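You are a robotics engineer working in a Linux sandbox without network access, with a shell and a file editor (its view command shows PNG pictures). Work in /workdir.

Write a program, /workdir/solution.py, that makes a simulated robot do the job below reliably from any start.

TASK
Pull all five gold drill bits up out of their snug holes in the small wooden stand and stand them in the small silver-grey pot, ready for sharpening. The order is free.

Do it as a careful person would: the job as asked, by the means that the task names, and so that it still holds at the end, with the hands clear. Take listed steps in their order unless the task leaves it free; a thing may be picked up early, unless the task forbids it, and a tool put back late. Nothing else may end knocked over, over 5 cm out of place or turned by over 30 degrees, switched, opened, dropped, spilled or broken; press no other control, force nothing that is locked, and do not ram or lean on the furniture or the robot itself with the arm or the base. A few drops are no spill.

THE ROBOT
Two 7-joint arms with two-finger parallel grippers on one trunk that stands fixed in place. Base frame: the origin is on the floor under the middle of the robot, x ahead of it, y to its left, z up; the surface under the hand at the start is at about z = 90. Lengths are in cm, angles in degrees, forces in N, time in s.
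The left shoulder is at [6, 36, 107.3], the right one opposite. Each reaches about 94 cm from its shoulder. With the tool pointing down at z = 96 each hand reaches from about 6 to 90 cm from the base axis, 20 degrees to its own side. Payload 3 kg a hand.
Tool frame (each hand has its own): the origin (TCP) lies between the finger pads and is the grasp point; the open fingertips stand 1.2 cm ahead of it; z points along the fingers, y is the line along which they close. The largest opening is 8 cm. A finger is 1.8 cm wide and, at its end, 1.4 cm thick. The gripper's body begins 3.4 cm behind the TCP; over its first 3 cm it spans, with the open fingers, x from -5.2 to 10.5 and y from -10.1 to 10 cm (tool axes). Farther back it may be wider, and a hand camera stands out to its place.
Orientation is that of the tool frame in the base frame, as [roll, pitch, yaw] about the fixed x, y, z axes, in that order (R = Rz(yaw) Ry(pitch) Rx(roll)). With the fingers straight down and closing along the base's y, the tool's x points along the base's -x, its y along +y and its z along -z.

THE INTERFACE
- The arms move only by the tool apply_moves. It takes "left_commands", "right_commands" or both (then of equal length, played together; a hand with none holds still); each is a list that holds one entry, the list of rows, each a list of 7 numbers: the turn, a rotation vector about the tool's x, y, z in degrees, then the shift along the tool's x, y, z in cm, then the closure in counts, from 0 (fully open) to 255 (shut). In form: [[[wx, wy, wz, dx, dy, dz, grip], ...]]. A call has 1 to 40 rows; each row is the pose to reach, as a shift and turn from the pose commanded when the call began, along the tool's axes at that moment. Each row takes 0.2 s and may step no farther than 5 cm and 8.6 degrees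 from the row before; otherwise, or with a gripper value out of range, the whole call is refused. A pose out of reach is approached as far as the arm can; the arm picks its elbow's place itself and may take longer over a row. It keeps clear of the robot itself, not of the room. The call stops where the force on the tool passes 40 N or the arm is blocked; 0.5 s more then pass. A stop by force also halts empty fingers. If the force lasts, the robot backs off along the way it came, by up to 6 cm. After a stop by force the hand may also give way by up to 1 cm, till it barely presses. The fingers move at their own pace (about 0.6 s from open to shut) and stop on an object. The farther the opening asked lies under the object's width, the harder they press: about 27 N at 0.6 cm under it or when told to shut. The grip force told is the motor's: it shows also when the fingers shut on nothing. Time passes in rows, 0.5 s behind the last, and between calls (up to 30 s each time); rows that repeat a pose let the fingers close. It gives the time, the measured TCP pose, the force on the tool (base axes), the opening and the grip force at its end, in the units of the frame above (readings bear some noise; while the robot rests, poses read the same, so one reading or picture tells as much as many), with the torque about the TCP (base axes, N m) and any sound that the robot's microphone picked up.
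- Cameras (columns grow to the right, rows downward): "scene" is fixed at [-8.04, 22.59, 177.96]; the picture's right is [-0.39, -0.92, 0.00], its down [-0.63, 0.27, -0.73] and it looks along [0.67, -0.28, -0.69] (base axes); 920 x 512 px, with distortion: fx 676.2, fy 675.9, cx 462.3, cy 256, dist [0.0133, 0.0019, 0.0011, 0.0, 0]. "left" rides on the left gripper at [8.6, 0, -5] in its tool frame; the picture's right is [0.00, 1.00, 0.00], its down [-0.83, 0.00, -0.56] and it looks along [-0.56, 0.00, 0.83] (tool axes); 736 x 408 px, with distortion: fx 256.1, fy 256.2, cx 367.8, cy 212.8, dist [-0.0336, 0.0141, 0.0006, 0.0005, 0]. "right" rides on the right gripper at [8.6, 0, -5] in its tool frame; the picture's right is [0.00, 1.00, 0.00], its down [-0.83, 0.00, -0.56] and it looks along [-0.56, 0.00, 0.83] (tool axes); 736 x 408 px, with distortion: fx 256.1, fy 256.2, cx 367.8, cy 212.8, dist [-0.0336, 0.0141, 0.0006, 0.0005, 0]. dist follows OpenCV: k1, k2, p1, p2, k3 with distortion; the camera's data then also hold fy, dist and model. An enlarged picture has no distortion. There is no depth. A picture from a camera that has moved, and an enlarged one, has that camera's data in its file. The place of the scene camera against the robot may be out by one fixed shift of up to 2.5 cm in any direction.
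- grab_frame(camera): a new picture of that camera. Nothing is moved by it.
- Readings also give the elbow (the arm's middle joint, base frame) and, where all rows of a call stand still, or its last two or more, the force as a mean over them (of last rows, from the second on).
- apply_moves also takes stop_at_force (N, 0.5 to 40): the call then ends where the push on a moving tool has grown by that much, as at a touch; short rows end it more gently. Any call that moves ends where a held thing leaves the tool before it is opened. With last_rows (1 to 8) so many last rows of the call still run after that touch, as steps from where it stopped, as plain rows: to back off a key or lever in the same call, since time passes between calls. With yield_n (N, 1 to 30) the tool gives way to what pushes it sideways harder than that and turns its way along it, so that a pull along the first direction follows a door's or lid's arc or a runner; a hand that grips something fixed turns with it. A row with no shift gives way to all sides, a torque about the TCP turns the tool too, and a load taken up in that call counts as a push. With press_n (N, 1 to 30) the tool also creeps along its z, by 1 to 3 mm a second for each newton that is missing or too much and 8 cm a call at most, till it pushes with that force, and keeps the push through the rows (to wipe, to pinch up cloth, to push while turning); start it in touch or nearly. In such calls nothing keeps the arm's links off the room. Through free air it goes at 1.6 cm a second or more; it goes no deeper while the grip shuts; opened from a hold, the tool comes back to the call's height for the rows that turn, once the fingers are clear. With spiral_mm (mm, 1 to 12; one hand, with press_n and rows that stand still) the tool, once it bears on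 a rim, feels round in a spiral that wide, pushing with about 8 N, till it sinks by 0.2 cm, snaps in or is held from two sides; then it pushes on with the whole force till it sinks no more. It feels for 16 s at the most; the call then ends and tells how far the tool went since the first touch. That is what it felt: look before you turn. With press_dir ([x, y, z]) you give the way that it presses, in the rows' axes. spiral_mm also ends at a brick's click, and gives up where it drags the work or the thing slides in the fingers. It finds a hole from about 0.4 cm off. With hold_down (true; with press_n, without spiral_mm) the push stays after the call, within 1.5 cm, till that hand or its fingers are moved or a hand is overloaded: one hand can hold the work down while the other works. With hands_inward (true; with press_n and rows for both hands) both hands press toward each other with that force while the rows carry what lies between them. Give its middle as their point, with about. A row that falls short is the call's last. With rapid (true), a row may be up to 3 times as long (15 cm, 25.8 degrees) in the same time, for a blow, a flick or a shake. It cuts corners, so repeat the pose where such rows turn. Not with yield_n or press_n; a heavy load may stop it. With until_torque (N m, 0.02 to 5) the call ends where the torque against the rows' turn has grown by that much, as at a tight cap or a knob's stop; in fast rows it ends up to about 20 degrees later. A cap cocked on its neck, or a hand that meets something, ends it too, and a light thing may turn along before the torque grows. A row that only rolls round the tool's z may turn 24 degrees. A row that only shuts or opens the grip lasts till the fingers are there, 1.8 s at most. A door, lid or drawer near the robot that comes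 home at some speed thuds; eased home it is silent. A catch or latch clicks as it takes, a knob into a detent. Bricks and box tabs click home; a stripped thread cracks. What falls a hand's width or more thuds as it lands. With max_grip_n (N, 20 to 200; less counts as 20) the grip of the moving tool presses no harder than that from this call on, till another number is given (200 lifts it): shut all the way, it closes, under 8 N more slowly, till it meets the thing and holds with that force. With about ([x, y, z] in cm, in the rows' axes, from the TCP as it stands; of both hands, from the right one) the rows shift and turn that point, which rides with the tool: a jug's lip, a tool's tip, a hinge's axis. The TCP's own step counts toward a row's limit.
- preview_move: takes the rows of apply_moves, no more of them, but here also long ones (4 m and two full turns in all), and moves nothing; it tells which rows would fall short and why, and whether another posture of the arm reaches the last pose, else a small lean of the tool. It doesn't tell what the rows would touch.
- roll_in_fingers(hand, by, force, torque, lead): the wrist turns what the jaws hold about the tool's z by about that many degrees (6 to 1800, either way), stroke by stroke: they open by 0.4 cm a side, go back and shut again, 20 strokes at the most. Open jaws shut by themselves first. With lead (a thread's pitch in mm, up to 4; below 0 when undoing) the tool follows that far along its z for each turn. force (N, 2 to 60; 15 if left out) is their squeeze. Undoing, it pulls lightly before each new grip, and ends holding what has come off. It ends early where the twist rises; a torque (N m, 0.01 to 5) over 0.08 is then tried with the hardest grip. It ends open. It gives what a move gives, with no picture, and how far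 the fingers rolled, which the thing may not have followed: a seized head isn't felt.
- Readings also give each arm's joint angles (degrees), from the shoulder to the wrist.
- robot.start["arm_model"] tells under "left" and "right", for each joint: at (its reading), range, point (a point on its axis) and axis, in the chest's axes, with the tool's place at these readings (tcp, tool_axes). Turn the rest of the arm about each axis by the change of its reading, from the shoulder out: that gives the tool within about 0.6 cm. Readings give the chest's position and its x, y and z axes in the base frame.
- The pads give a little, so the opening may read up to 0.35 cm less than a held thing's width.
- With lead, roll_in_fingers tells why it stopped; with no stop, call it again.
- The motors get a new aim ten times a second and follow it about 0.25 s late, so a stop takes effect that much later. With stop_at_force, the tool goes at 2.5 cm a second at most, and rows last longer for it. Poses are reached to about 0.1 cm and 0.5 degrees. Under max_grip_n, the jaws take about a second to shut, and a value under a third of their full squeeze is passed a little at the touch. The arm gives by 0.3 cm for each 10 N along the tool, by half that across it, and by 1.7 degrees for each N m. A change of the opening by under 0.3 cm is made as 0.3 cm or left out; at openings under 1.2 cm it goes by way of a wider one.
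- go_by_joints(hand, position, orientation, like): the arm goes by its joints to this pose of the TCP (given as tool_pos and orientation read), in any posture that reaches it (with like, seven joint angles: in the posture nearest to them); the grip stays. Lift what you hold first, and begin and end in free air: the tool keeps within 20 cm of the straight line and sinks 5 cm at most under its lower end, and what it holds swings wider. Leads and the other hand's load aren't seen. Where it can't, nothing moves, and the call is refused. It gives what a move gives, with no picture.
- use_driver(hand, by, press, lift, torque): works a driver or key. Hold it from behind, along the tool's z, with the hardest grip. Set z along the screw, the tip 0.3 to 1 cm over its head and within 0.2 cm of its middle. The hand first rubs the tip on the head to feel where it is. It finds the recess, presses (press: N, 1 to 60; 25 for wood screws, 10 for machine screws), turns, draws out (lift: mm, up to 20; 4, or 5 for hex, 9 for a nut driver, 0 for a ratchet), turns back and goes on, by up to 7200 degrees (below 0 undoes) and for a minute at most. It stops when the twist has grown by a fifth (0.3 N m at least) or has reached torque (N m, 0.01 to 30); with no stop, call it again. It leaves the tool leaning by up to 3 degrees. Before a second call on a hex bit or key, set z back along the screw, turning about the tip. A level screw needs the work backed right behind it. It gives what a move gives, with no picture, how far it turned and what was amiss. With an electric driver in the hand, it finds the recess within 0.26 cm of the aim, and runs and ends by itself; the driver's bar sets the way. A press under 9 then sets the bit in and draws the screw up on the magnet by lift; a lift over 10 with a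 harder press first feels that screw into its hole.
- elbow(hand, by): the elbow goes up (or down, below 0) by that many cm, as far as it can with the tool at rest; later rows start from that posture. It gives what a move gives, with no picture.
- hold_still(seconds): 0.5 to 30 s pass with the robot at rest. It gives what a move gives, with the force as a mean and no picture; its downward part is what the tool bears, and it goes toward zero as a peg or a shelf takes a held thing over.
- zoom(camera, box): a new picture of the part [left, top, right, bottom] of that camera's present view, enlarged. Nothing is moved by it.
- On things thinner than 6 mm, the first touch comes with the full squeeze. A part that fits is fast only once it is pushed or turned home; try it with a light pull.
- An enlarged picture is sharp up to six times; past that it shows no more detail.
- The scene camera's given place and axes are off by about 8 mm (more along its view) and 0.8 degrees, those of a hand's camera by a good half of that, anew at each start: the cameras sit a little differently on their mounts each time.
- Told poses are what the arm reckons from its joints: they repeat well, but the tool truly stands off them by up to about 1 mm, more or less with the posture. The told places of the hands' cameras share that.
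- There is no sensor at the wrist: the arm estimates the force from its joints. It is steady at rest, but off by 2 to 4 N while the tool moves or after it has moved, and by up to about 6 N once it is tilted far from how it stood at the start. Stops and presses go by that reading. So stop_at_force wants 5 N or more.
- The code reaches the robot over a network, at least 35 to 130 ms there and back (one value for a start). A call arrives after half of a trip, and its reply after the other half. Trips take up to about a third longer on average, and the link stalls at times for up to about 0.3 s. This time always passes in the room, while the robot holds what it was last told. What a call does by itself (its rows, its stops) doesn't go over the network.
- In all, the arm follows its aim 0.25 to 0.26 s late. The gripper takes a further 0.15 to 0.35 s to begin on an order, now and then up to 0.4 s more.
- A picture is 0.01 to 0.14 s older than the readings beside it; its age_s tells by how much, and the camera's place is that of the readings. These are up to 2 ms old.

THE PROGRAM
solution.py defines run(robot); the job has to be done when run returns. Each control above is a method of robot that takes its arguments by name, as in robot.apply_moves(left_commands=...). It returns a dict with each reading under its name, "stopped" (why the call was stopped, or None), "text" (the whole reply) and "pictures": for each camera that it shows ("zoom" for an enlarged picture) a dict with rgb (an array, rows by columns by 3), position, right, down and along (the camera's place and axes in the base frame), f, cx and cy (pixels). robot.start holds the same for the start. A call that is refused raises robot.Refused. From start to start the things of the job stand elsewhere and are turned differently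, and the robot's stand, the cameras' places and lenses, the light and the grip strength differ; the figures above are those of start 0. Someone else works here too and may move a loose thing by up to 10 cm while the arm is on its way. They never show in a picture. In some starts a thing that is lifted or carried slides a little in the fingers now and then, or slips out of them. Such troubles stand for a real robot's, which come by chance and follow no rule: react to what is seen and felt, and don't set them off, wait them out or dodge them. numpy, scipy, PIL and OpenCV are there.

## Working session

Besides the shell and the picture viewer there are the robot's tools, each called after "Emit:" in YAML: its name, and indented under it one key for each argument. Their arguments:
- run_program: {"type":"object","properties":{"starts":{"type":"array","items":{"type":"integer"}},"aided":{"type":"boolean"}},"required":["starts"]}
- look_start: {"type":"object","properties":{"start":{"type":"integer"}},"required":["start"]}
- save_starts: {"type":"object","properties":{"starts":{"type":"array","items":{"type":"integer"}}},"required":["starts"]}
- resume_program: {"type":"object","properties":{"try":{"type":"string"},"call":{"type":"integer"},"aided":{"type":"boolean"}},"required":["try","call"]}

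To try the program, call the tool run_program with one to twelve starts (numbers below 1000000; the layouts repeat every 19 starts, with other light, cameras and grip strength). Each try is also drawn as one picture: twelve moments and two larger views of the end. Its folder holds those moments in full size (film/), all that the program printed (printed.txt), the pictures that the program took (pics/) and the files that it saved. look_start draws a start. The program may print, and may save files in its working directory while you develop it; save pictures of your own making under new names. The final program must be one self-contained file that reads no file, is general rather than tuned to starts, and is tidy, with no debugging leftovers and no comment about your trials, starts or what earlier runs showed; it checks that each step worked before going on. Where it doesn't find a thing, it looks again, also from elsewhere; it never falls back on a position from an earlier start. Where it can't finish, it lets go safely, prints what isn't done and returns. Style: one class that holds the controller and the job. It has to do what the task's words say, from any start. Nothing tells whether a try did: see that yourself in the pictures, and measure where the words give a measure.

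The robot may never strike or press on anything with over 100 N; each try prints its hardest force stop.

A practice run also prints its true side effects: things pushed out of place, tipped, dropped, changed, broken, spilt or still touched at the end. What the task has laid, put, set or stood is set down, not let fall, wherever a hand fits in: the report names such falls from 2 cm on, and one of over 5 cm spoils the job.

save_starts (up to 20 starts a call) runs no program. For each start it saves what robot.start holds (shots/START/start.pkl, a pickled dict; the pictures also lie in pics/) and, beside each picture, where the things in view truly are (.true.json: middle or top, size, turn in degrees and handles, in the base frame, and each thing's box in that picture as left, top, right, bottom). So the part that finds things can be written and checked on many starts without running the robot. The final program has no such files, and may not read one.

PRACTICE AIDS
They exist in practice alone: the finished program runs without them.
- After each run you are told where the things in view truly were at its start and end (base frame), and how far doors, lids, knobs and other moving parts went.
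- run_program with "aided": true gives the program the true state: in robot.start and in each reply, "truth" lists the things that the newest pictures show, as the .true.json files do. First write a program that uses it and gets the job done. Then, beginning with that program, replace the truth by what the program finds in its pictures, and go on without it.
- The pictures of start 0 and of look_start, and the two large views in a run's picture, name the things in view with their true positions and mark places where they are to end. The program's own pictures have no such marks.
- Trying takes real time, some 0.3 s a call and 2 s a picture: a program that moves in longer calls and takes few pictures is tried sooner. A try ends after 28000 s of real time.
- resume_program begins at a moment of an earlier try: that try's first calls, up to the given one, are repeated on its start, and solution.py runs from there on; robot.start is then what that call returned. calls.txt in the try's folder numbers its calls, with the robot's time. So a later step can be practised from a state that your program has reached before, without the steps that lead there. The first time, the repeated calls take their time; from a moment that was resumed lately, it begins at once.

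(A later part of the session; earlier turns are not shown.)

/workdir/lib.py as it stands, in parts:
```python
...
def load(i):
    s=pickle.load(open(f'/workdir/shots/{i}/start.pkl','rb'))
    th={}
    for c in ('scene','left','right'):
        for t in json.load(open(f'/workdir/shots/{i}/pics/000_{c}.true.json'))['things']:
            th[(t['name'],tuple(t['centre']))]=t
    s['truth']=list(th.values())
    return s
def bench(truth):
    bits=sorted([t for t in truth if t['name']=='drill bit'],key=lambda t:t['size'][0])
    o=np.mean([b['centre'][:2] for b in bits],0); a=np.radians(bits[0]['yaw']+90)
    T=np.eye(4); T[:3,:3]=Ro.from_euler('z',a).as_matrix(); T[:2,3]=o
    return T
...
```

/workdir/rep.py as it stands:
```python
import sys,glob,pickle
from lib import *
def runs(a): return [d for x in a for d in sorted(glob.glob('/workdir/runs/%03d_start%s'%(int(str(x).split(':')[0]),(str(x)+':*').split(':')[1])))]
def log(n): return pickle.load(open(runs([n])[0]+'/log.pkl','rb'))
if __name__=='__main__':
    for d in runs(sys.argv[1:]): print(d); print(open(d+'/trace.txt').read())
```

Emit:
run_program:
  starts: [50,51,52,53,54,55,56,39,40,42]
  aided: true

```text
start 50: the program ran to its end; ended at 295 s after 169 calls; force stops 0; side effects: none; picture: runs/022_start50/film.png
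truly, at the start (base frame, cm): drill bit middle [-2.0, -105.0, 97.5], turned -180.0 degrees; brush pot middle [21.6, -80.5, 94.3], turned -165.0 degrees; drill bit middle [1.0, -105.0, 97.1], turned -180.0 degrees; drill bit middle [4.0, -105.0, 96.7], turned -180.0 degrees; drill bit middle [7.0, -105.0, 96.3], turned -180.0 degrees; drill bit middle [10.0, -105.0, 95.9], turned -180.0 degrees; sisal buffing wheel middle [14.0, -75.0, 106.0], turned to 0.0 degrees (shut 0.0, open 360.0); drill press speed dial middle [-17.5, -80.0, 143.0], turned to 0.0 degrees (shut 0.0, open 120.0); door knob middle [15.0, -58.0, 92.4], turned 180.0 degrees; plain steel plate middle [3.0, -60.0, 90.5], turned 177.0 degrees; drill press switch middle [-25.0, -67.4, 144.2], turned to -0.0 degrees (shut 0.0, open 50.0); buffing machine switch middle [35.0, -66.4, 95.2], turned to -0.0 degrees (shut 0.0, open 50.0)
truly, at the end (base frame, cm): drill bit middle [22.8, -82.1, 97.1], turned 105.0 degrees; brush pot middle [21.6, -80.5, 94.3], turned -165.0 degrees; drill bit middle [20.9, -81.7, 96.5], turned -76.0 degrees; drill bit middle [20.2, -80.7, 96.4], turned 98.0 degrees; drill bit middle [22.1, -81.4, 95.5], turned 115.0 degrees; drill bit middle [19.8, -81.3, 95.5], turned 93.0 degrees; sisal buffing wheel middle [14.0, -75.0, 106.0], turned to 0.0 degrees (shut 0.0, open 360.0); tape roll middle [18.5, -111.1, 154.2], turned -179.0 degrees; tape roll middle [32.6, -111.0, 154.2], turned 180.0 degrees; compound box middle [37.0, -100.0, 92.0], turned -172.0 degrees; buffing machine switch middle [35.0, -66.4, 95.2], turned to -0.0 degrees (shut 0.0, open 50.0); cotton buffing wheel middle [56.0, -75.0, 106.0], turned to 0.0 degrees (shut 0.0, open 360.0); fluid bottle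 middle [6.7, -108.3, 161.0], turned 177.0 degrees; clamp box middle [47.6, -111.0, 157.0], turned 180.0 degrees
truly, parts that move: sisal buffing wheel turns from 0 (shut) to 360 (open) degrees: 0 at the start, 0 to 0 on the way, 0 at the end; drill press speed dial turns from 0 (shut) to 120 (open) degrees: 0 at the start, 0 to 0 on the way, 0 at the end; drill press switch turns from 0 (shut) to 50 (open) degrees: -0 at the start, -0 to -0 on the way, -0 at the end; buffing machine switch turns from 0 (shut) to 50 (open) degrees: -0 at the start, -0 to -0 on the way, -0 at the end; cotton buffing wheel turns from 0 (shut) to 360 (open) degrees: 0 at the start, 0 to 0 on the way, 0 at the end; drill press chuck turns from 0 (shut) to 360 (open) degrees: 0 at the start, 0 to 0 on the way, 0 at the end; chuck guard turns from 0 (shut) to 100 (open) degrees: 0 at the start, 0 to 0 on the way, 0 at the end; drill press quill slides from -1 (shut) to 62 (open) mm: -0 at the start, -0 to -0 on the way, -0 at the end
Done: all five bits stand in the pot.
t=295 cpu=72 calls=170

start 51: the program ran to its end; ended at 361 s after 158 calls; force stops 0; side effects: none; picture: runs/022_start51/film.png
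truly, at the start (base frame, cm): drill bit middle [75.6, 58.7, 97.5], turned -45.0 degrees; brush pot middle [42.3, 43.8, 94.3], turned -82.0 degrees; drill bit middle [73.5, 60.8, 97.1], turned -45.0 degrees; drill bit middle [71.4, 63.0, 96.7], turned -45.0 degrees; drill bit middle [69.3, 65.1, 96.3], turned -45.0 degrees; drill bit middle [67.1, 67.2, 95.9], turned -45.0 degrees; sisal buffing wheel middle [43.1, 48.8, 106.0], turned to 0.0 degrees (shut 0.0, open 360.0); chuck guard middle [68.8, 19.4, 127.3], turned to 0.0 degrees (shut 0.0, open 100.0); drill press chuck middle [70.7, 21.2, 125.9], turned to 0.0 degrees (shut 0.0, open 360.0); door knob middle [30.4, 37.5, 92.4], turned -45.0 degrees; plain steel plate middle [40.3, 30.4, 90.5], turned -48.0 degrees; drilled steel plate middle [75.7, -6.3, 90.5], turned -48.0 degrees
truly, at the end (base frame, cm): drill bit middle [43.4, 43.0, 96.7], turned 24.0 degrees; brush pot middle [42.3, 43.8, 94.3], turned -82.0 degrees; drill bit middle [65.6, 51.7, 90.4], turned -80.0 degrees; drill bit middle [41.7, 42.6, 96.0], turned 132.0 degrees; drill bit middle [42.4, 42.5, 95.7], turned 141.0 degrees; chuck guard middle [68.8, 19.4, 127.3], turned to 0.0 degrees (shut 0.0, open 100.0); drill press chuck middle [70.7, 21.2, 125.9], turned to 0.0 degrees (shut 0.0, open 360.0); sisal buffing wheel middle [43.1, 48.8, 106.0], turned to 0.0 degrees (shut 0.0, open 360.0); plain steel plate middle [40.3, 30.4, 90.5], turned -48.0 degrees; door knob middle [30.4, 37.5, 92.4], turned -45.0 degrees
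truly, parts that move: sisal buffing wheel turns from 0 (shut) to 360 (open) degrees: 0 at the start, 0 to 0 on the way, 0 at the end; chuck guard turns from 0 (shut) to 100 (open) degrees: 0 at the start, 0 to 0 on the way, 0 at the end; drill press chuck turns from 0 (shut) to 360 (open) degrees: 0 at the start, 0 to 0 on the way, 0 at the end; buffing machine switch turns from 0 (shut) to 50 (open) degrees: -0 at the start, -0 to -0 on the way, -0 at the end
Trouble: a bit slipped out of the fingers
Trouble: the hand finds no room to put a bit back
Trouble: the hand finds no room to put a bit back
Trouble: the hand finds no room to put a bit back
Trouble: the hand finds no room to put a bit back
Trouble: the hand finds no room to put a bit back
Trouble: the hand finds no room to put a bit back
Trouble: the hand finds no room to put a bit back
Trouble: the hand finds no room to put a bit back
Not done: the 9 mm bit was not found again.
t=361 cpu=99 calls=159

start 52: the program ran to its end; ended at 280 s after 128 calls; force stops 0; side effects: none; picture: runs/022_start52/film.png
truly, at the start (base frame, cm): drill bit middle [75.0, -22.0, 97.5], turned -90.0 degrees; brush pot middle [50.8, 1.6, 94.3], turned -51.0 degrees; drill bit middle [75.0, -19.0, 97.1], turned -90.0 degrees; drill bit middle [75.0, -16.0, 96.7], turned -90.0 degrees; drill bit middle [75.0, -13.0, 96.3], turned -90.0 degrees; drill bit middle [75.0, -10.0, 95.9], turned -90.0 degrees; chuck guard middle [42.4, -44.9, 127.3], turned to 0.0 degrees (shut 0.0, open 100.0); drill press chuck middle [45.0, -45.0, 125.9], turned to 0.0 degrees (shut 0.0, open 360.0); drill press quill middle [45.0, -45.0, 136.0], slid to -0.0 (shut -0.1, open 6.2); sisal buffing wheel middle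 [45.0, -6.0, 106.0], turned to 0.0 degrees (shut 0.0, open 360.0); buffing machine switch middle [36.4, 15.0, 95.2], turned to -0.0 degrees (shut 0.0, open 50.0); cotton buffing wheel middle [45.0, 36.0, 106.0], turned to 0.0 degrees (shut 0.0, open 360.0); plain steel plate middle [30.0, -17.0, 90.5], turned -94.0 degrees; door knob middle [28.0, -5.0, 92.4], turned -90.0 degrees
truly, at the end (base frame, cm): drill bit middle [50.8, 0.8, 97.1], turned -83.0 degrees; brush pot middle [50.8, 1.6, 94.3], turned -51.0 degrees; drill bit middle [52.0, 2.3, 96.4], turned -93.0 degrees; drill bit middle [52.2, 1.1, 96.1], turned -12.0 degrees; drill bit middle [50.1, 2.2, 95.6], turned 2.0 degrees; drill bit middle [51.1, 0.3, 95.2], turned -15.0 degrees; sisal buffing wheel middle [45.0, -6.0, 106.0], turned to 0.0 degrees (shut 0.0, open 360.0); cotton buffing wheel middle [45.0, 36.0, 106.0], turned to 0.0 degrees (shut 0.0, open 360.0); wire wheel middle [45.0, 58.0, 106.0], turned to 0.0 degrees (shut 0.0, open 360.0); buffing machine switch middle [36.4, 15.0, 95.2], turned to -0.0 degrees (shut 0.0, open 50.0); compound box middle [70.0, 17.0, 92.0], turned -82.0 degrees
truly, parts that move: chuck guard turns from 0 (shut) to 100 (open) degrees: 0 at the start, 0 to 0 on the way, 0 at the end; drill press chuck turns from 0 (shut) to 360 (open) degrees: 0 at the start, 0 to 0 on the way, 0 at the end; drill press quill slides from -1 (shut) to 62 (open) mm: -0 at the start, -0 to -0 on the way, -0 at the end; sisal buffing wheel turns from 0 (shut) to 360 (open) degrees: 0 at the start, 0 to 0 on the way, 0 at the end; buffing machine switch turns from 0 (shut) to 50 (open) degrees: -0 at the start, -0 to -0 on the way, -0 at the end; cotton buffing wheel turns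 from 0 (shut) to 360 (open) degrees: 0 at the start, 0 to 0 on the way, 0 at the end; wire wheel turns from 0 (shut) to 360 (open) degrees: 0 at the start, 0 to 0 on the way, 0 at the end
Done: all five bits stand in the pot.
t=280 cpu=81 calls=129

start 53: the program ran to its end; ended at 309 s after 162 calls; force stops 0; side effects: none; picture: runs/022_start53/film.png
truly, at the start (base frame, cm): drill bit middle [54.4, 79.9, 97.5], turned -45.0 degrees; brush pot middle [17.4, 69.4, 94.3], turned 105.0 degrees; drill bit middle [52.3, 82.0, 97.1], turned -45.0 degrees; drill bit middle [50.2, 84.2, 96.7], turned -45.0 degrees; drill bit middle [48.0, 86.3, 96.3], turned -45.0 degrees; drill bit middle [45.9, 88.4, 95.9], turned -45.0 degrees; drill press chuck middle [49.5, 42.4, 125.9], turned to 0.0 degrees (shut 0.0, open 360.0); chuck guard middle [47.6, 40.6, 127.3], turned to 0.0 degrees (shut 0.0, open 100.0); sisal buffing wheel middle [21.9, 70.0, 106.0], turned to 0.0 degrees (shut 0.0, open 360.0); tapper slider middle [77.8, 10.0, 115.6], slid to 0.04 (shut 0.0, open 4.1); tapper crank middle [81.7, 7.5, 120.0], turned to 0.0 degrees (shut 0.0, open 360.0); drilled steel plate middle [54.4, 14.9, 90.5], turned -48.0 degrees; plain steel plate middle [19.1, 51.6, 90.5], turned -48.0 degrees; door knob middle [9.2, 58.7, 92.4], turned -45.0 degrees
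truly, at the end (base frame, cm): drill bit middle [16.0, 70.3, 97.1], turned -39.0 degrees; brush pot middle [17.3, 69.4, 94.3], turned 105.0 degrees; drill bit middle [16.2, 67.9, 96.7], turned -31.0 degrees; drill bit middle [16.6, 69.0, 95.9], turned -54.0 degrees; drill bit middle [16.0, 70.9, 95.9], turned 139.0 degrees; drill bit middle [17.0, 70.6, 95.3], turned -49.0 degrees; cotton buffing wheel middle [-7.8, 99.7, 106.0], turned to 0.0 degrees (shut 0.0, open 360.0); buffing machine switch middle [0.9, 78.7, 95.2], turned to -0.0 degrees (shut 0.0, open 50.0); tapper slider middle [77.8, 10.0, 115.6], slid to 0.04 (shut 0.0, open 4.1); sisal buffing wheel middle [21.9, 70.0, 106.0], turned to 0.0 degrees (shut 0.0, open 360.0); tapper crank middle [81.7, 7.5, 120.0], turned to 0.0 degrees (shut 0.0, open 360.0); drilled steel plate middle [54.4, 14.9, 90.5], turned -48.0 degrees; chuck guard middle [47.6, 40.6, 127.3], turned to 0.0 degrees (shut 0.0, open 100.0); drill press chuck middle [49.5, 42.4, 125.9], turned to 0.0 degrees (shut 0.0, open 360.0); door knob middle [9.2, 58.7, 92.4], turned -45.0 degrees; drill press quill middle [49.5, 42.4, 136.0], slid to -0.0 (shut -0.1, open 6.2)
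truly, parts that move: drill press chuck turns from 0 (shut) to 360 (open) degrees: 0 at the start, 0 to 0 on the way, 0 at the end; chuck guard turns from 0 (shut) to 100 (open) degrees: 0 at the start, 0 to 0 on the way, 0 at the end; sisal buffing wheel turns from 0 (shut) to 360 (open) degrees: 0 at the start, 0 to 0 on the way, 0 at the end; tapper slider slides from 0 (shut) to 41 (open) mm: 0.4 at the start, 0.4 to 0.4 on the way, 0.4 at the end; tapper crank turns from 0 (shut) to 360 (open) degrees: 0 at the start, 0 to 0 on the way, 0 at the end; drill press quill slides from -1 (shut) to 62 (open) mm: -0 at the start, -0 to -0 on the way, -0 at the end; buffing machine switch turns from 0 (shut) to 50 (open) degrees: -0 at the start, -0 to -0 on the way, -0 at the end; cotton buffing wheel turns from 0 (shut) to 360 (open) degrees: 0 at the start, 0 to 0 on the way, 0 at the end
Done: all five bits stand in the pot.
t=309 cpu=66 calls=163

start 54: the program ran to its end; ended at 309 s after 189 calls; force stops 0; side effects: none; picture: runs/022_start54/film.png
truly, at the start (base frame, cm): drill bit middle [75.0, 8.0, 97.5], turned -90.0 degrees; brush pot middle [43.9, 3.1, 94.3], turned -145.0 degrees; drill bit middle [75.0, 11.0, 97.1], turned -90.0 degrees; drill bit middle [75.0, 14.0, 96.7], turned -90.0 degrees; drill bit middle [75.0, 17.0, 96.3], turned -90.0 degrees; drill bit middle [75.0, 20.0, 95.9], turned -90.0 degrees; tapper slider middle [42.0, -58.0, 115.6], slid to 0.04 (shut 0.0, open 4.1); tapper crank middle [43.0, -62.5, 120.0], turned to 0.0 degrees (shut 0.0, open 360.0); sisal buffing wheel middle [45.0, 24.0, 106.0], turned to 0.0 degrees (shut 0.0, open 360.0); drilled steel plate middle [29.0, -38.0, 90.5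], turned -93.0 degrees; cotton buffing wheel middle [45.0, 66.0, 106.0], turned to 0.0 degrees (shut 0.0, open 360.0); compound box middle [70.0, 47.0, 92.0], turned -82.0 degrees; door knob middle [28.0, 25.0, 92.4], turned -90.0 degrees; chuck guard middle [42.4, -14.9, 127.3], turned to 0.0 degrees (shut 0.0, open 100.0); strip end middle [32.0, -83.0, 90.1], turned to 0.0 degrees (shut 0.0, open 130.0); drill press chuck middle [45.0, -15.0, 125.9], turned to 0.0 degrees (shut 0.0, open 360.0)
truly, at the end (base frame, cm): drill bit middle [44.0, 1.1, 97.1], turned -123.0 degrees; brush pot middle [43.9, 3.1, 94.3], turned -145.0 degrees; drill bit middle [42.5, 3.3, 96.7], turned -113.0 degrees; drill bit middle [44.9, 2.2, 96.3], turned -68.0 degrees; drill bit middle [43.7, 4.6, 95.9], turned -106.0 degrees; drill bit middle [43.3, 2.6, 95.2], turned -104.0 degrees; tapper slider middle [42.0, -58.0, 115.6], slid to 0.04 (shut 0.0, open 4.1); tapper crank middle [43.0, -62.5, 120.0], turned to 0.0 degrees (shut 0.0, open 360.0); drill press speed dial middle [50.0, -7.5, 143.0], turned to 0.0 degrees (shut 0.0, open 120.0); sisal buffing wheel middle [45.0, 24.0, 106.0], turned to 0.0 degrees (shut 0.0, open 360.0); drill press chuck middle [45.0, -15.0, 125.9], turned to 0.0 degrees (shut 0.0, open 360.0); chuck guard middle [42.4, -14.9, 127.3], turned to 0.0 degrees (shut 0.0, open 100.0); drilled steel plate middle [29.0, -38.0, 90.5], turned -93.0 degrees; drill press switch middle [37.4, -15.0, 144.2], turned to -0.0 degrees (shut 0.0, open 50.0); strip end middle [32.0, -83.0, 90.1], turned to 0.0 degrees (shut 0.0, open 130.0); fluid bottle middle [78.3, 16.7, 161.0], turned -93.0 degrees
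truly, parts that move: tapper slider slides from 0 (shut) to 41 (open) mm: 0.4 at the start, 0.4 to 0.4 on the way, 0.4 at the end; tapper crank turns from 0 (shut) to 360 (open) degrees: 0 at the start, 0 to 0 on the way, 0 at the end; sisal buffing wheel turns from 0 (shut) to 360 (open) degrees: 0 at the start, 0 to 0 on the way, 0 at the end; cotton buffing wheel turns from 0 (shut) to 360 (open) degrees: 0 at the start, 0 to 0 on the way, 0 at the end; chuck guard turns from 0 (shut) to 100 (open) degrees: 0 at the start, 0 to 0 on the way, 0 at the end; strip end turns from 0 (shut) to 130 (open) degrees: 0 at the start, 0 to 0 on the way, 0 at the end; drill press chuck turns from 0 (shut) to 360 (open) degrees: 0 at the start, 0 to 0 on the way, 0 at the end; drill press speed dial turns from 0 (shut) to 120 (open) degrees: 0 at the start, 0 to 0 on the way, 0 at the end
Trouble: the pot is not to be seen
Done: all five bits stand in the pot.
t=309 cpu=48 calls=190

start 55: the program ran to its end; ended at 222 s after 126 calls; force stops 0; side effects: none; picture: runs/022_start55/film.png
truly, at the start (base frame, cm): drill bit middle [58.7, -82.7, 97.5], turned -135.0 degrees; brush pot middle [42.2, -72.3, 94.3], turned -118.0 degrees; drill bit middle [60.8, -80.6, 97.1], turned -135.0 degrees; drill bit middle [63.0, -78.5, 96.7], turned -135.0 degrees; drill bit middle [65.1, -76.4, 96.3], turned -135.0 degrees; drill bit middle [67.2, -74.2, 95.9], turned -135.0 degrees; sisal buffing wheel middle [48.8, -50.2, 106.0], turned to 0.0 degrees (shut 0.0, open 360.0); drill press speed dial middle [30.0, -76.0, 143.0], turned to 0.0 degrees (shut 0.0, open 120.0); chuck guard middle [19.4, -75.9, 127.3], turned to 0.0 degrees (shut 0.0,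 open 100.0); cotton buffing wheel middle [78.5, -20.5, 106.0], turned to 0.0 degrees (shut 0.0, open 360.0); drill press chuck middle [21.2, -77.8, 125.9], turned to 0.0 degrees (shut 0.0, open 360.0); door knob middle [37.5, -37.5, 92.4], turned -135.0 degrees; drill press quill middle [21.2, -77.8, 136.0], slid to -0.0 (shut -0.1, open 6.2); plain steel plate middle [30.4, -47.4, 90.5], turned -138.0 degrees; hex bar middle [73.5, -2.8, 90.9], turned -137.0 degrees; buffing machine switch middle [57.5, -29.2, 95.2], turned to -0.0 degrees (shut 0.0, open 50.0)
truly, at the end (base frame, cm): drill bit middle [40.9, -73.2, 97.1], turned -113.0 degrees; brush pot middle [42.2, -72.3, 94.3], turned -118.0 degrees; drill bit middle [41.1, -71.4, 96.7], turned -172.0 degrees; drill bit middle [42.5, -70.7, 96.3], turned -96.0 degrees; drill bit middle [43.0, -74.0, 95.9], turned -120.0 degrees; drill bit middle [43.6, -72.3, 95.5], turned -113.0 degrees; drill press speed dial middle [30.0, -76.0, 143.0], turned to 0.0 degrees (shut 0.0, open 120.0); sisal buffing wheel middle [48.8, -50.2, 106.0], turned to 0.0 degrees (shut 0.0, open 360.0); drill press chuck middle [21.2, -77.8, 125.9], turned to 0.0 degrees (shut 0.0, open 360.0); drill press quill middle [21.2, -77.8, 136.0], slid to -0.0 (shut -0.1, open 6.2); chuck guard middle [19.4, -75.9, 127.3], turned to 0.0 degrees (shut 0.0, open 100.0); cotton buffing wheel middle [78.5, -20.5, 106.0], turned to 0.0 degrees (shut 0.0, open 360.0); hex bar middle [73.5, -2.8, 90.9], turned -137.0 degrees; buffing machine switch middle [57.5, -29.2, 95.2], turned to -0.0 degrees (shut 0.0, open 50.0); wire wheel middle [94.0, -4.9, 106.0], turned to 0.0 degrees (shut 0.0, open 360.0)
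truly, parts that move: sisal buffing wheel turns from 0 (shut) to 360 (open) degrees: 0 at the start, 0 to 0 on the way, 0 at the end; drill press speed dial turns from 0 (shut) to 120 (open) degrees: 0 at the start, 0 to 0 on the way, 0 at the end; chuck guard turns from 0 (shut) to 100 (open) degrees: 0 at the start, 0 to 0 on the way, 0 at the end; cotton buffing wheel turns from 0 (shut) to 360 (open) degrees: 0 at the start, 0 to 0 on the way, 0 at the end; drill press chuck turns from 0 (shut) to 360 (open) degrees: 0 at the start, 0 to 0 on the way, 0 at the end; drill press quill slides from -1 (shut) to 62 (open) mm: -0 at the start, -0 to -0 on the way, -0 at the end; buffing machine switch turns from 0 (shut) to 50 (open) degrees: -0 at the start, -0 to -0 on the way, -0 at the end; wire wheel turns from 0 (shut) to 360 (open) degrees: 0 at the start, 0 to 0 on the way, 0 at the end
Done: all five bits stand in the pot.
t=222 cpu=30 calls=127

start 56: the program ran to its end; ended at 227 s after 133 calls; force stops 0; side effects: none; picture: runs/022_start56/film.png
truly, at the start (base frame, cm): drill bit middle [80.0, 23.0, 97.5], turned -90.0 degrees; brush pot middle [60.1, 40.9, 94.3], turned 96.0 degrees; drill bit middle [80.0, 26.0, 97.1], turned -90.0 degrees; drill bit middle [80.0, 29.0, 96.7], turned -90.0 degrees; drill bit middle [80.0, 32.0, 96.3], turned -90.0 degrees; drill bit middle [80.0, 35.0, 95.9], turned -90.0 degrees; tapper crank middle [48.0, -47.5, 120.0], turned to 0.0 degrees (shut 0.0, open 360.0); tapper slider middle [47.0, -43.0, 115.6], slid to 0.04 (shut 0.0, open 4.1); sisal buffing wheel middle [50.0, 39.0, 106.0], turned to 0.0 degrees (shut 0.0, open 360.0); buffing machine switch middle [41.4, 60.0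, 95.2], turned to -0.0 degrees (shut 0.0, open 50.0); aluminum strip middle [44.5, -68.0, 90.1], turned -90.0 degrees; cotton buffing wheel middle [50.0, 81.0, 106.0], turned to 0.0 degrees (shut 0.0, open 360.0); door knob middle [33.0, 40.0, 92.4], turned -90.0 degrees; aluminum strip middle [72.8, -65.6, 90.1], turned -10.0 degrees; second strip end middle [71.5, -73.0, 90.1], turned to 0.0 degrees (shut 0.0, open 130.0); plain steel plate middle [35.0, 28.0, 90.5], turned -93.0 degrees
truly, at the end (base frame, cm): drill bit middle [59.8, 41.5, 97.1], turned -158.0 degrees; brush pot middle [60.1, 40.9, 94.3], turned 96.0 degrees; drill bit middle [60.5, 42.8, 96.6], turned -6.0 degrees; drill bit middle [60.2, 39.7, 95.9], turned -152.0 degrees; drill bit middle [61.0, 40.2, 95.6], turned -157.0 degrees; drill bit middle [61.2, 41.3, 95.2], turned -141.0 degrees; tapper crank middle [48.0, -47.5, 120.0], turned to 0.0 degrees (shut 0.0, open 360.0); tapper slider middle [47.0, -43.0, 115.6], slid to 0.04 (shut 0.0, open 4.1); sisal buffing wheel middle [50.0, 39.0, 106.0], turned to 0.0 degrees (shut 0.0, open 360.0); compound box middle [75.0, 62.0, 92.0], turned -82.0 degrees; aluminum strip middle [44.5, -68.0, 90.1], turned -90.0 degrees; aluminum strip middle [72.8, -65.6, 90.1], turned -10.0 degrees; tape roll middle [86.0, 57.6, 154.2], turned -90.0 degrees; tape roll middle [86.1, 43.5, 154.2], turned -89.0 degrees; second strip end middle [71.5, -73.0, 90.1], turned to 0.0 degrees (shut 0.0, open 130.0); door knob middle [33.0, 40.0, 92.4], turned -90.0 degrees
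truly, parts that move: tapper crank turns from 0 (shut) to 360 (open) degrees: 0 at the start, 0 to 0 on the way, 0 at the end; tapper slider slides from 0 (shut) to 41 (open) mm: 0.4 at the start, 0.4 to 0.4 on the way, 0.4 at the end; sisal buffing wheel turns from 0 (shut) to 360 (open) degrees: 0 at the start, 0 to 0 on the way, 0 at the end; buffing machine switch turns from 0 (shut) to 50 (open) degrees: -0 at the start, -0 to -0 on the way, -0 at the end; cotton buffing wheel turns from 0 (shut) to 360 (open) degrees: 0 at the start, 0 to 0 on the way, 0 at the end; second strip end turns from 0 (shut) to 130 (open) degrees: 0 at the start, 0 to 0 on the way, 0 at the end; drill press chuck turns from 0 (shut) to 360 (open) degrees: 0 at the start, 0 to 0 on the way, 0 at the end; chuck guard turns from 0 (shut) to 100 (open) degrees: 0 at the start, 0 to 0 on the way, 0 at the end
Done: all five bits stand in the pot.
t=227 cpu=39 calls=134

start 39: the program ran to its end; ended at 209 s after 118 calls; force stops 0; side effects: none; picture: runs/022_start39/film.png
truly, at the start (base frame, cm): drill bit middle [75.0, 13.0, 97.5], turned -90.0 degrees; brush pot middle [65.8, 20.9, 94.3], turned -148.0 degrees; drill bit middle [75.0, 16.0, 97.1], turned -90.0 degrees; drill bit middle [75.0, 19.0, 96.7], turned -90.0 degrees; drill bit middle [75.0, 22.0, 96.3], turned -90.0 degrees; drill bit middle [75.0, 25.0, 95.9], turned -90.0 degrees; chuck guard middle [42.4, -9.9, 127.3], turned to 0.0 degrees (shut 0.0, open 100.0); drill press chuck middle [45.0, -10.0, 125.9], turned to 0.0 degrees (shut 0.0, open 360.0); sisal buffing wheel middle [45.0, 29.0, 106.0], turned to 0.0 degrees (shut 0.0, open 360.0); drill press quill middle [45.0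, -10.0, 136.0], slid to -0.0 (shut -0.1, open 6.2); buffing machine switch middle [36.4, 50.0, 95.2], turned to -0.0 degrees (shut 0.0, open 50.0); door knob middle [28.0, 30.0, 92.4], turned -90.0 degrees; plain steel plate middle [30.0, 18.0, 90.5], turned -93.0 degrees; cotton buffing wheel middle [45.0, 71.0, 106.0], turned to 0.0 degrees (shut 0.0, open 360.0); drilled steel plate middle [29.0, -33.0, 90.5], turned -93.0 degrees; compound box middle [70.0, 52.0, 92.0], turned -82.0 degrees
truly, at the end (base frame, cm): drill bit middle [64.8, 21.9, 97.1], turned -83.0 degrees; brush pot middle [65.8, 20.9, 94.3], turned -148.0 degrees; drill bit middle [66.2, 19.4, 96.7], turned -45.0 degrees; drill bit middle [64.4, 20.0, 96.3], turned -145.0 degrees; drill bit middle [66.5, 22.3, 95.9], turned -61.0 degrees; drill bit middle [67.3, 20.7, 95.5], turned -93.0 degrees; sisal buffing wheel middle [45.0, 29.0, 106.0], turned to 0.0 degrees (shut 0.0, open 360.0); tapper crank middle [43.0, -57.5, 120.0], turned to 0.0 degrees (shut 0.0, open 360.0); tapper slider middle [42.0, -53.0, 115.6], slid to 0.04 (shut 0.0, open 4.1); tapper spindle middle [43.0, -53.0, 115.1], slid to 0.0 (shut 0.0, open 1.2); drill press chuck middle [45.0, -10.0, 125.9], turned to 0.0 degrees (shut 0.0, open 360.0); compound box middle [70.0, 52.0, 92.0], turned -82.0 degrees; chuck guard middle [42.4, -9.9, 127.3], turned to 0.0 degrees (shut 0.0, open 100.0); drill press quill middle [45.0, -10.0, 136.0], slid to -0.0 (shut -0.1, open 6.2)
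truly, parts that move: chuck guard turns from 0 (shut) to 100 (open) degrees: 0 at the start, 0 to 0 on the way, 0 at the end; drill press chuck turns from 0 (shut) to 360 (open) degrees: 0 at the start, 0 to 0 on the way, 0 at the end; sisal buffing wheel turns from 0 (shut) to 360 (open) degrees: 0 at the start, 0 to 0 on the way, 0 at the end; drill press quill slides from -1 (shut) to 62 (open) mm: -0 at the start, -0 to -0 on the way, -0 at the end; buffing machine switch turns from 0 (shut) to 50 (open) degrees: -0 at the start, -0 to -0 on the way, -0 at the end; cotton buffing wheel turns from 0 (shut) to 360 (open) degrees: 0 at the start, 0 to 0 on the way, 0 at the end; tapper crank turns from 0 (shut) to 360 (open) degrees: 0 at the start, 0 to 0 on the way, 0 at the end; tapper slider slides from 0 (shut) to 41 (open) mm: 0.4 at the start, 0.4 to 0.4 on the way, 0.4 at the end
Done: all five bits stand in the pot.
t=209 cpu=28 calls=119

start 40: the program ran to its end; ended at 218 s after 114 calls; force stops 0; side effects: none; picture: runs/022_start40/film.png
truly, at the start (base frame, cm): drill bit middle [80.0, 43.0, 97.5], turned -90.0 degrees; brush pot middle [64.9, 56.1, 94.3], turned -154.0 degrees; drill bit middle [80.0, 46.0, 97.1], turned -90.0 degrees; drill bit middle [80.0, 49.0, 96.7], turned -90.0 degrees; drill bit middle [80.0, 52.0, 96.3], turned -90.0 degrees; drill bit middle [80.0, 55.0, 95.9], turned -90.0 degrees; chuck guard middle [47.4, 20.1, 127.3], turned to 0.0 degrees (shut 0.0, open 100.0); drill press chuck middle [50.0, 20.0, 125.9], turned to 0.0 degrees (shut 0.0, open 360.0); drill press quill middle [50.0, 20.0, 136.0], slid to -0.0 (shut -0.1, open 6.2); drill press speed dial middle [55.0, 27.5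, 143.0], turned to 0.0 degrees (shut 0.0, open 120.0); sisal buffing wheel middle [50.0, 59.0, 106.0], turned to 0.0 degrees (shut 0.0, open 360.0); tapper slider middle [47.0, -23.0, 115.6], slid to 0.04 (shut 0.0, open 4.1); tapper spindle middle [48.0, -23.0, 115.1], slid to 0.0 (shut 0.0, open 1.2); tapper crank middle [48.0, -27.5, 120.0], turned to 0.0 degrees (shut 0.0, open 360.0); plain steel plate middle [35.0, 48.0, 90.5], turned -94.0 degrees; drilled steel plate middle [34.0, -3.0, 90.5], turned -93.0 degrees
truly, at the end (base frame, cm): drill bit middle [63.3, 55.9, 97.1], turned -160.0 degrees; brush pot middle [64.9, 56.1, 94.3], turned -154.0 degrees; drill bit middle [66.0, 54.9, 96.7], turned 23.0 degrees; drill bit middle [64.8, 57.6, 96.3], turned -51.0 degrees; drill bit middle [64.2, 54.8, 95.9], turned 13.0 degrees; drill bit middle [66.3, 56.6, 95.5], turned -55.0 degrees; chuck guard middle [47.4, 20.1, 127.3], turned to 0.0 degrees (shut 0.0, open 100.0); drill press switch middle [42.4, 20.0, 144.2], turned to -0.0 degrees (shut 0.0, open 50.0); sisal buffing wheel middle [50.0, 59.0, 106.0], turned to 0.0 degrees (shut 0.0, open 360.0); drill press chuck middle [50.0, 20.0, 125.9], turned to 0.0 degrees (shut 0.0, open 360.0); tapper slider middle [47.0, -23.0, 115.6], slid to 0.04 (shut 0.0, open 4.1); drill press speed dial middle [55.0, 27.5, 143.0], turned to 0.0 degrees (shut 0.0, open 120.0); tapper spindle middle [48.0, -23.0, 115.1], slid to 0.0 (shut 0.0, open 1.2); tapper crank middle [48.0, -27.5, 120.0], turned to 0.0 degrees (shut 0.0, open 360.0); compound box middle [75.0, 82.0, 92.0], turned -82.0 degrees; cotton buffing wheel middle [50.0, 101.0, 106.0], turned to 0.0 degrees (shut 0.0, open 360.0)
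truly, parts that move: chuck guard turns from 0 (shut) to 100 (open) degrees: 0 at the start, 0 to 0 on the way, 0 at the end; drill press chuck turns from 0 (shut) to 360 (open) degrees: 0 at the start, 0 to 0 on the way, 0 at the end; drill press quill slides from -1 (shut) to 62 (open) mm: -0 at the start, -0 to -0 on the way, -0 at the end; drill press speed dial turns from 0 (shut) to 120 (open) degrees: 0 at the start, 0 to 0 on the way, 0 at the end; sisal buffing wheel turns from 0 (shut) to 360 (open) degrees: 0 at the start, 0 to 0 on the way, 0 at the end; tapper slider slides from 0 (shut) to 41 (open) mm: 0.4 at the start, 0.4 to 0.4 on the way, 0.4 at the end; tapper spindle slides from 0 (shut) to 12 (open) mm: 0 at the start, 0 to 0 on the way, 0 at the end; tapper crank turns from 0 (shut) to 360 (open) degrees: 0 at the start, 0 to 0 on the way, 0 at the end
Done: all five bits stand in the pot.
t=218 cpu=30 calls=115

start 42: the program ran to its end; ended at 341 s after 199 calls; force stops 0; side effects: none; picture: runs/022_start42/film.png
truly, at the start (base frame, cm): drill bit middle [51.6, -82.7, 97.5], turned -135.0 degrees; brush pot middle [29.8, -60.7, 94.3], turned 55.0 degrees; drill bit middle [53.7, -80.6, 97.1], turned -135.0 degrees; drill bit middle [55.9, -78.5, 96.7], turned -135.0 degrees; drill bit middle [58.0, -76.4, 96.3], turned -135.0 degrees; drill bit middle [60.1, -74.2, 95.9], turned -135.0 degrees; sisal buffing wheel middle [41.7, -50.2, 106.0], turned to 0.0 degrees (shut 0.0, open 360.0); door knob middle [30.4, -37.5, 92.4], turned -135.0 degrees; buffing machine switch middle [50.5, -29.3, 95.2], turned to -0.0 degrees (shut 0.0, open 50.0); plain steel plate middle [23.3, -47.4, 90.5], turned -138.0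 degrees; cotton buffing wheel middle [71.4, -20.5, 106.0], turned to 0.0 degrees (shut 0.0, open 360.0); chuck guard middle [12.3, -75.9, 127.3], turned to 0.0 degrees (shut 0.0, open 100.0); drill press chuck middle [14.1, -77.8, 125.9], turned to 0.0 degrees (shut 0.0, open 360.0); drill press speed dial middle [23.0, -76.0, 143.0], turned to 0.0 degrees (shut 0.0, open 120.0); hex bar middle [66.5, -2.8, 90.9], turned -137.0 degrees
truly, at the end (base frame, cm): drill bit middle [31.8, -60.4, 97.2], turned -138.0 degrees; brush pot middle [29.8, -60.7, 94.3], turned 55.0 degrees; drill bit middle [30.3, -62.2, 96.7], turned 169.0 degrees; drill bit middle [28.2, -60.9, 96.3], turned -86.0 degrees; drill bit middle [30.0, -59.6, 95.6], turned -118.0 degrees; drill bit middle [29.1, -59.5, 95.4], turned 6.0 degrees; sisal buffing wheel middle [41.7, -50.2, 106.0], turned to 0.0 degrees (shut 0.0, open 360.0); drill press speed dial middle [23.0, -76.0, 143.0], turned to 0.0 degrees (shut 0.0, open 120.0); drill press chuck middle [14.1, -77.8, 125.9], turned to 0.0 degrees (shut 0.0, open 360.0); chuck guard middle [12.3, -75.9, 127.3], turned to 0.0 degrees (shut 0.0, open 100.0); drill press quill middle [14.1, -77.8, 136.0], slid to -0.0 (shut -0.1, open 6.2); cotton buffing wheel middle [71.4, -20.5, 106.0], turned to 0.0 degrees (shut 0.0, open 360.0); buffing machine switch middle [50.5, -29.3, 95.2], turned to -0.0 degrees (shut 0.0, open 50.0); plain steel plate middle [23.3, -47.4, 90.5], turned -138.0 degrees; hex bar middle [66.5, -2.8, 90.9], turned -137.0 degrees
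truly, parts that move: sisal buffing wheel turns from 0 (shut) to 360 (open) degrees: 0 at the start, 0 to 0 on the way, 0 at the end; buffing machine switch turns from 0 (shut) to 50 (open) degrees: -0 at the start, -0 to -0 on the way, -0 at the end; cotton buffing wheel turns from 0 (shut) to 360 (open) degrees: 0 at the start, 0 to 0 on the way, 0 at the end; chuck guard turns from 0 (shut) to 100 (open) degrees: 0 at the start, 0 to 0 on the way, 0 at the end; drill press chuck turns from 0 (shut) to 360 (open) degrees: 0 at the start, 0 to 0 on the way, 0 at the end; drill press speed dial turns from 0 (shut) to 120 (open) degrees: 0 at the start, 0 to 0 on the way, 0 at the end; drill press quill slides from -1 (shut) to 62 (open) mm: -0 at the start, -0 to -0 on the way, -0 at the end
Trouble: a bit slipped out of the fingers
Trouble: a bit slipped out of the fingers
Done: all five bits stand in the pot.
t=341 cpu=65 calls=200
```

```bash
cd /workdir; python sm.py 22:51 22:42 | cut -c1-500; grep -v -E " (look|pot_in|potted|stand|spot|posts|confirm) " runs/022_start51/trace.txt | tr -s ' ' | awk '$1>=85' | cut -c1-110 | head -60
```

```text
022_start51 err [0.06 0.1  0.  ] 0.06 0:POT[-34.1   7.1]t0 
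  28:grip0.44 32:tilt{0.6: 1054} 37:tilt{0.6: 0} 38:open 
  48:grip0.71 53:hold[2.  0.1 4.2]t23 58:open 61:tilt{0.7: 21} 
  68:grip0.82 73:hold[-2.1 -0.   4.6]t16 84:open 87:tilt{0.8: 22} 
  95:grip0.82 97:SLIP@117.0 100:tilt{0.9: 90} 107:open 
  112:grip0.71 122:touch 123:open 
  129:grip0.95 134:hold[ 14.6 -22.9  18.1]t90 134:tilt{1.0: 1013} 138:hold[ 10.4 -23.1   8.9]t90 140:hold[  9.7 -23.1   7.6]t90 142:hold[  9.3 -23.    6.5]t90 144:hold[  8.8 -23.1   5.5]t90 144:tilt{1.0: 13} 145:open 148:tilt{1.0: 25, 0.6: 9}
022_start42 err [ 0.04 -0.06 -0.  ] -0.19 0:POT[-31.   -5.9]t0 
  18:grip0.61 20:SLIP@110.4 23:tilt{0.6: 90} 45:open 
  50:grip0.47 53:tilt{0.6: 1051} 56:touch 57:tilt{0.6: 1021} 61:tilt{0.6: 1067} 66:tilt{0.6: 1019} 73:open 77:tilt{0.6: 18} 
  84:grip0.68 85:SLIP@106.7 91:open 
  94:grip0.68 99:hold[-0.1  0.   4.6]t0 110:open 113:tilt{0.7: 23} 
  120:grip0.79 125:hold[-0.1  0.   5.1]t0 136:open 
  147:grip0.9 152:hold[-0.   0.   5.4]t0 163:open 
  173:grip1.01 177:hold[-0.1 -0.   5.9]t6 188:open 191:tilt{1.0: 7}
89 186 plan [-0. -0. 11.8] 1.38 9.4 [ 1.14 1.14 0.5 -3.22 -2.74 -3.36]
89 186 plan [-4.99 -0. 10.69] 0.67 5.79 [ 1.62 1.79 2.2 -3.81 0.52 1.04]
89 186 plan [ 4.99 -0. 10.69] 1.07 5.08 [ 1.24 1.55 1.74 -2.49 2.96 1.02]
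89 186 plan [-8.34 -0. 8.34] 0.93 5.52 [ 1.38 0.94 -1.49 -1.15 0.01 1.39]
89 186 plan [ 8.34 -0. 8.34] 1.23 5.07 [ 2.07 1.88 1.63 -2.28 2.5 -1.17]
89 186 plan [-10.69 -0. 4.99] 1.18 4.43 [ 1.17 1.1 0.67 -1.83 -0.71 -0.21]
89 186 plan [-11.76 -0. 1.03] 1.26 7.16 [ 1.53 0.93 0.64 -1.62 -0.68 -2.14]
95 210 grip 1.0 0.82 [-0.4 0.3 -0.1] [ 0.09 -3.04 102.6 ]
96 212 slid 0.71
96 212 standing 3.11 [ 1.3 1.17 0.65 -2. 2.99 -1.06]
97 STOP go_by_joints stopped (left hand): the held thing left the tool; the commanded pose is now the measured
106 229 loose [-12.03 -3.36 90.46 -1.64 -10.67 90.44] [0.88 0.88 0.89] [0.69 0.59 0.83] [0.98]
106 229 plan [-6.3 0. 0.74] 2.7 16.88 [ 2.42 -0.78 0.47 -0.61 -0.59 3.74]
106 229 plan [6.3 0. 0.74] 2.32 96.08 [ 0.9 -0.43 -0.71 -1.71 -2.14 3.79]
106 229 plan [-3.5 0. 0.75] 2.74 50.84 [ 0.83 -0.8 1.41 -0.5 -0.68 4.66]
106 229 plan [3.5 0. 0.75] 2.06 159.21 [-0.45 0.33 -1.41 0. -2.15 4.03]
106 229 plan [-1.2 0. 0.75] 2.77 96.85 [ 1.06 -0.91 0.8 -0.21 -0.61 4.15]
106 229 plan [1.2 0. 0.75] 2.06 209.27 [ 0.95 1.23 -1.76 -2.83 -1.49 3.57]
112 251 grip 1.0 0.71 [-0.7 1. 6.3] [-6.89 -7.04 91.29]
113 254 standing 82.0 [ 1.34 -1.22 0.71 -0.07 -2.08 4.39]
114 256 standing 72.97 [ 2.64 -0.86 3.72 -1.88 -2.24 3.88]
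115 259 standing 82.74 [ 1.72 0.49 1.04 -0.68 -2.04 3.86]
116 261 standing 102.18 [-0.13 0.69 -1.18 -0.76 -2.33 4.3 ]
117 264 standing 85.69 [ 1.7 -0.98 -1.44 -3.86 -2.2 4.32]
118 266 standing 85.1 [ 1.16 0.79 0.42 -0.62 -2.12 3.7 ]
119 269 standing 83.78 [ 1.1 -0.73 -0.43 0.2 -2.27 3.29]
120 272 standing 87.09 [ 1.4 -1.73 3.68 -3.21 -2.15 3.55]
124 298 plan [-0. -0. 12.6] 2.32 7.79 [ 1.63 0.84 -1.86 -0.73 -0.09 -1.52]
124 298 plan [-5.32 -0. 11.42] 1.14 5.44 [ 1.31 0.9 -1.44 -1.15 -0.02 1.28]
124 298 plan [ 5.32 -0. 11.42] 1.07 4.14 [ 2.09 1.85 1.21 -2.59 3.05 -0.28]
124 298 plan [-8.91 -0. 8.91] 0.7 4.73 [ 1.93 1.71 2.65 -1.63 0.33 -0.24]
124 298 plan [ 8.91 -0. 8.91] 1.33 4.79 [ 1.73 1.42 2.83 -3.52 2.54 -1.39]
124 298 plan [-11.42 -0. 5.32] 1.03 10.96 [-1.29 -2.21 -0.24 -1.15 -0.52 -1.04]
124 298 plan [-12.55 -0. 1.1 ] 1.25 4.87 [ 1.06 0.89 0.93 -2.23 -0.73 -0.76]
129 318 grip 1.0 0.95 [0.2 0.2 0.8] [ -0.09 -6.01 103.47]
130 320 standing 3.65 [ 1.51 1.38 2.01 -2.2 2.87 -3.75]
138 332 down 0.0 3.75 [-0.8 1.2 0.5]
140 333 down 0.0 2.39 [0. 0.8 1.2]
142 334 down 0.0 1.22 [-1.2 0.7 1.1]
144 336 down 0.0 0.13 [-0.8 0.6 4.8]
```

```bash
cd /workdir; grep -E " (pot_in|confirm|grip|down) " runs/022_start54/trace.txt | tr -s ' ' | cut -c1-120 | head -50
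```

```text
14 25 pot_in [-31.2 -17.6] [-31.2 -17.6] 0.05 [-31.53 -12.81] 1.23
17 29 confirm [-31.53 -12.82] [ 1.2 -0.04]
19 31 pot_in [-31.68 -13.6 ] [-31.68 -13.6 ] 0.02 [-32.63 -16.75] 1.07
22 36 confirm [-32.64 -16.75] [1.09 0.08]
28 43 pot_in [-35.04 -15.68] [-34.94 -15.76] 0.05 [-32.56 -16.47] 0.79
32 47 pot_in [-47.84 5.28] [-48.79 5.51] 0.39 [-49.05 5.61] 0.43
56 84 pot_in [-32.32 -13.44] [-32.24 -12.59] 0.3 [-31.04 -11.13] 1.33
59 88 confirm [-31.08 -11.09] [1.33 1.26]
64 102 grip 1.0 0.51 [0.9 0.3 0.4] [ -0.02 6.01 100.6 ]
68 109 pot_in [-31.08 -11.09] [-31.16 -11.22] 1.39 [-31.16 -11.22] 1.39
72 116 pot_in [-31.08 -11.09] [-31.4 -11.31] 1.26 [-31.38 -11.31] 1.27
72 116 down 0.0 0.08 [0.1 1.2 1.5]
76 122 pot_in [-31.08 -11.09] [-31.11 -11.2 ] 1.37 [-31.11 -11.2 ] 1.37
78 125 pot_in [-31.08 -11.09] [-30.98 -11.26] 1.46 [-30.98 -11.26] 1.46
83 137 grip 1.0 0.7 [0.2 1. 0.2] [ -0.03 2.99 101.05]
87 144 pot_in [-31.08 -11.23] [-31.11 -11.23] 1.43 [-31.11 -11.23] 1.43
91 150 pot_in [-31.08 -11.23] [-31.2 -11.34] 1.42 [-31.19 -11.35] 1.38
91 150 down 0.0 3.88 [0.2 1.1 0.1]
93 151 pot_in [-31.08 -11.23] [-31.26 -11.3 ] 1.46 [-31.26 -11.3 ] 1.46
93 151 down 0.0 2.52 [ 0.2 0.6 -0.5]
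95 153 pot_in [-31.08 -11.23] [-31.26 -11.32] 1.33 [-31.26 -11.32] 1.34
95 153 down 0.0 1.15 [ 0.4 -0.3 0.1]
97 154 pot_in [-31.08 -11.23] [-31.21 -11.42] 1.38 [-31.21 -11.42] 1.37
97 154 down 0.0 0.02 [-0.5 0.3 1.2]
101 161 pot_in [-31.08 -11.23] [-31.12 -11.22] 1.39 [-31.12 -11.21] 1.38
103 163 pot_in [-31.08 -11.23] [-30.96 -11.25] 1.42 [-30.96 -11.25] 1.42
108 176 grip 1.0 0.8 [-0.3 1.2 -0.1] [ 0.04 -0.02 101.82]
113 183 pot_in [-31.08 -11.26] [-31.05 -11.17] 1.35 [-31.05 -11.17] 1.35
117 190 pot_in [-31.08 -11.26] [-31.07 -11.31] 1.24 [-31.07 -11.31] 1.24
117 190 down 0.0 3.77 [ 0.1 0.6 -0.6]
119 191 pot_in [-31.08 -11.26] [-31.09 -11.29] 1.36 [-31.09 -11.29] 1.34
119 191 down 0.0 2.48 [ 0.1 0.8 -0.4]
121 192 pot_in [-31.08 -11.26] [-31.07 -11.36] 1.32 [-31.08 -11.36] 1.32
121 192 down 0.0 1.19 [-0.3 0.3 0.1]
123 194 pot_in [-31.08 -11.26] [-31.29 -11.43] 0.95 [-31.28 -11.43] 0.92
123 194 down 0.0 0.03 [-0.3 0.4 0.1]
127 201 pot_in [-31.08 -11.26] [-30.97 -11.15] 1.28 [-30.97 -11.15] 1.28
129 205 pot_in [-31.08 -11.26] [-31.06 -11.19] 1.33 [-31.06 -11.19] 1.33
135 219 grip 1.0 0.9 [ 0.4 1.9 -0.1] [ 0.01 -3.07 102.54]
140 228 pot_in [-31.03 -11.18] [-31.03 -11.15] 1.41 [-31.04 -11.15] 1.41
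144 235 pot_in [-31.03 -11.18] [-31.18 -11.25] 1.39 [-31.18 -11.25] 1.39
144 235 down 0.0 3.72 [ 0.3 1.3 -0.3]
146 236 pot_in [-31.03 -11.18] [-31.16 -11.32] 1.37 [-31.16 -11.31] 1.38
146 236 down 0.0 2.56 [0.5 1.1 0. ]
148 237 pot_in [-31.03 -11.18] [-31.17 -11.35] 1.39 [-31.17 -11.35] 1.39
148 237 down 0.0 1.22 [-0.4 0.4 0. ]
150 239 pot_in [-31.03 -11.18] [-31.19 -11.3 ] 1.35 [-31.18 -11.3 ] 1.35
150 239 down 0.0 -0.02 [0.1 0. 0.4]
154 247 pot_in [-31.03 -11.18] [-30.88 -11.19] 1.44 [-30.88 -11.19] 1.44
157 251 pot_in [-31.03 -11.18] [-31.01 -11.11] 1.27 [-31.01 -11.1 ] 1.28
```

```bash
cd /workdir; grep -E " (stand|spot|posts|look) " runs/022_start54/trace.txt | tr -s ' ' | cut -c1-150 | head -32; python -c "
from rep import *
T=bench(load(54%19)['truth']); print(T[:3,3],np.arctan2(T[1,0],T[0,0]))"
```

```text
0 0 spot 48.76
1 4 look 0.53 [ -9.96 2.81 117.98]
3 7 spot 23.72
3 7 look 0.32 [ -4.18 9. 114.31]
5 10 stand [74.37 15.02 -0. 0.02] [ 0.51 0.17 -1.52 -0. -0.01 -0.03] [67. 39.]
5 10 look 0.26 [ -2.08 1.68 109.14]
7 13 stand [74.48 15.27 -0. -0. ] [-0.06 0.09 -1.99 0. -0. -0. ] [54. 34. 13.]
7 13 look 0.73 [ -4.41 0.94 114.26]
9 16 stand [75.08 15.52 0. -0.08] [ 0. 0.19 -2.97 0.02 -0.02 0.07] [36. 36. 7. 61.]
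9 16 look 0.97 [ -3.83 1.97 116.29]
11 20 stand [75.18 15.46 0. -0.09] [ 0.27 -0.06 -2.75 0.02 -0.02 0.09] [43. 44. 5. 60. 41.]
11 20 posts [1.32 0.99 1.37 1.4 1.3 0.84 0.46]
12 20 look 0.5 [-28.13 -9.81 121.31]
14 25 look 0.41 [-29.53 -9.52 113.17]
17 29 look 0.13 [-31.06 -7.3 114.12]
19 31 look 0.44 [-31.27 -12.15 113.01]
22 36 look 0.18 [-30.76 -5.64 113.48]
24 38 look 0.3 [-24.29 14.59 119.99]
26 40 look 0.32 [-30.72 -2.51 115.54]
28 43 look 0.32 [-35.32 -0.28 114.9 ]
30 44 look 0.27 [-35.95 0.77 122.5 ]
32 47 look 0.89 [ -6.57 9.22 121.54]
35 51 look 0.51 [ -4.9 -12.64 117.52]
37 53 look 0.43 [ -8.09 36.88 120.56]
39 55 look 0.51 [-29.29 51.58 121.29]
42 59 spot 48.76
43 62 look 0.62 [ -7.37 3.83 116.8 ]
46 66 spot 45.76
46 66 look 0.34 [ -0.15 2.32 115.09]
48 70 stand [75.07 13.87 -0. 6.28] [-0.13 1.18 -0.82 0.01 0.02 0.01] [94. 89.]
48 70 look 0.4 [ -0.96 6.25 111.92]
50 74 stand [75.09 13.88 -0. 6.28] [-0.05 1.34 -0.77 0.02 0.01 -0. ] [94. 90. 73.]
[75. 14.  0.] 0.0
```

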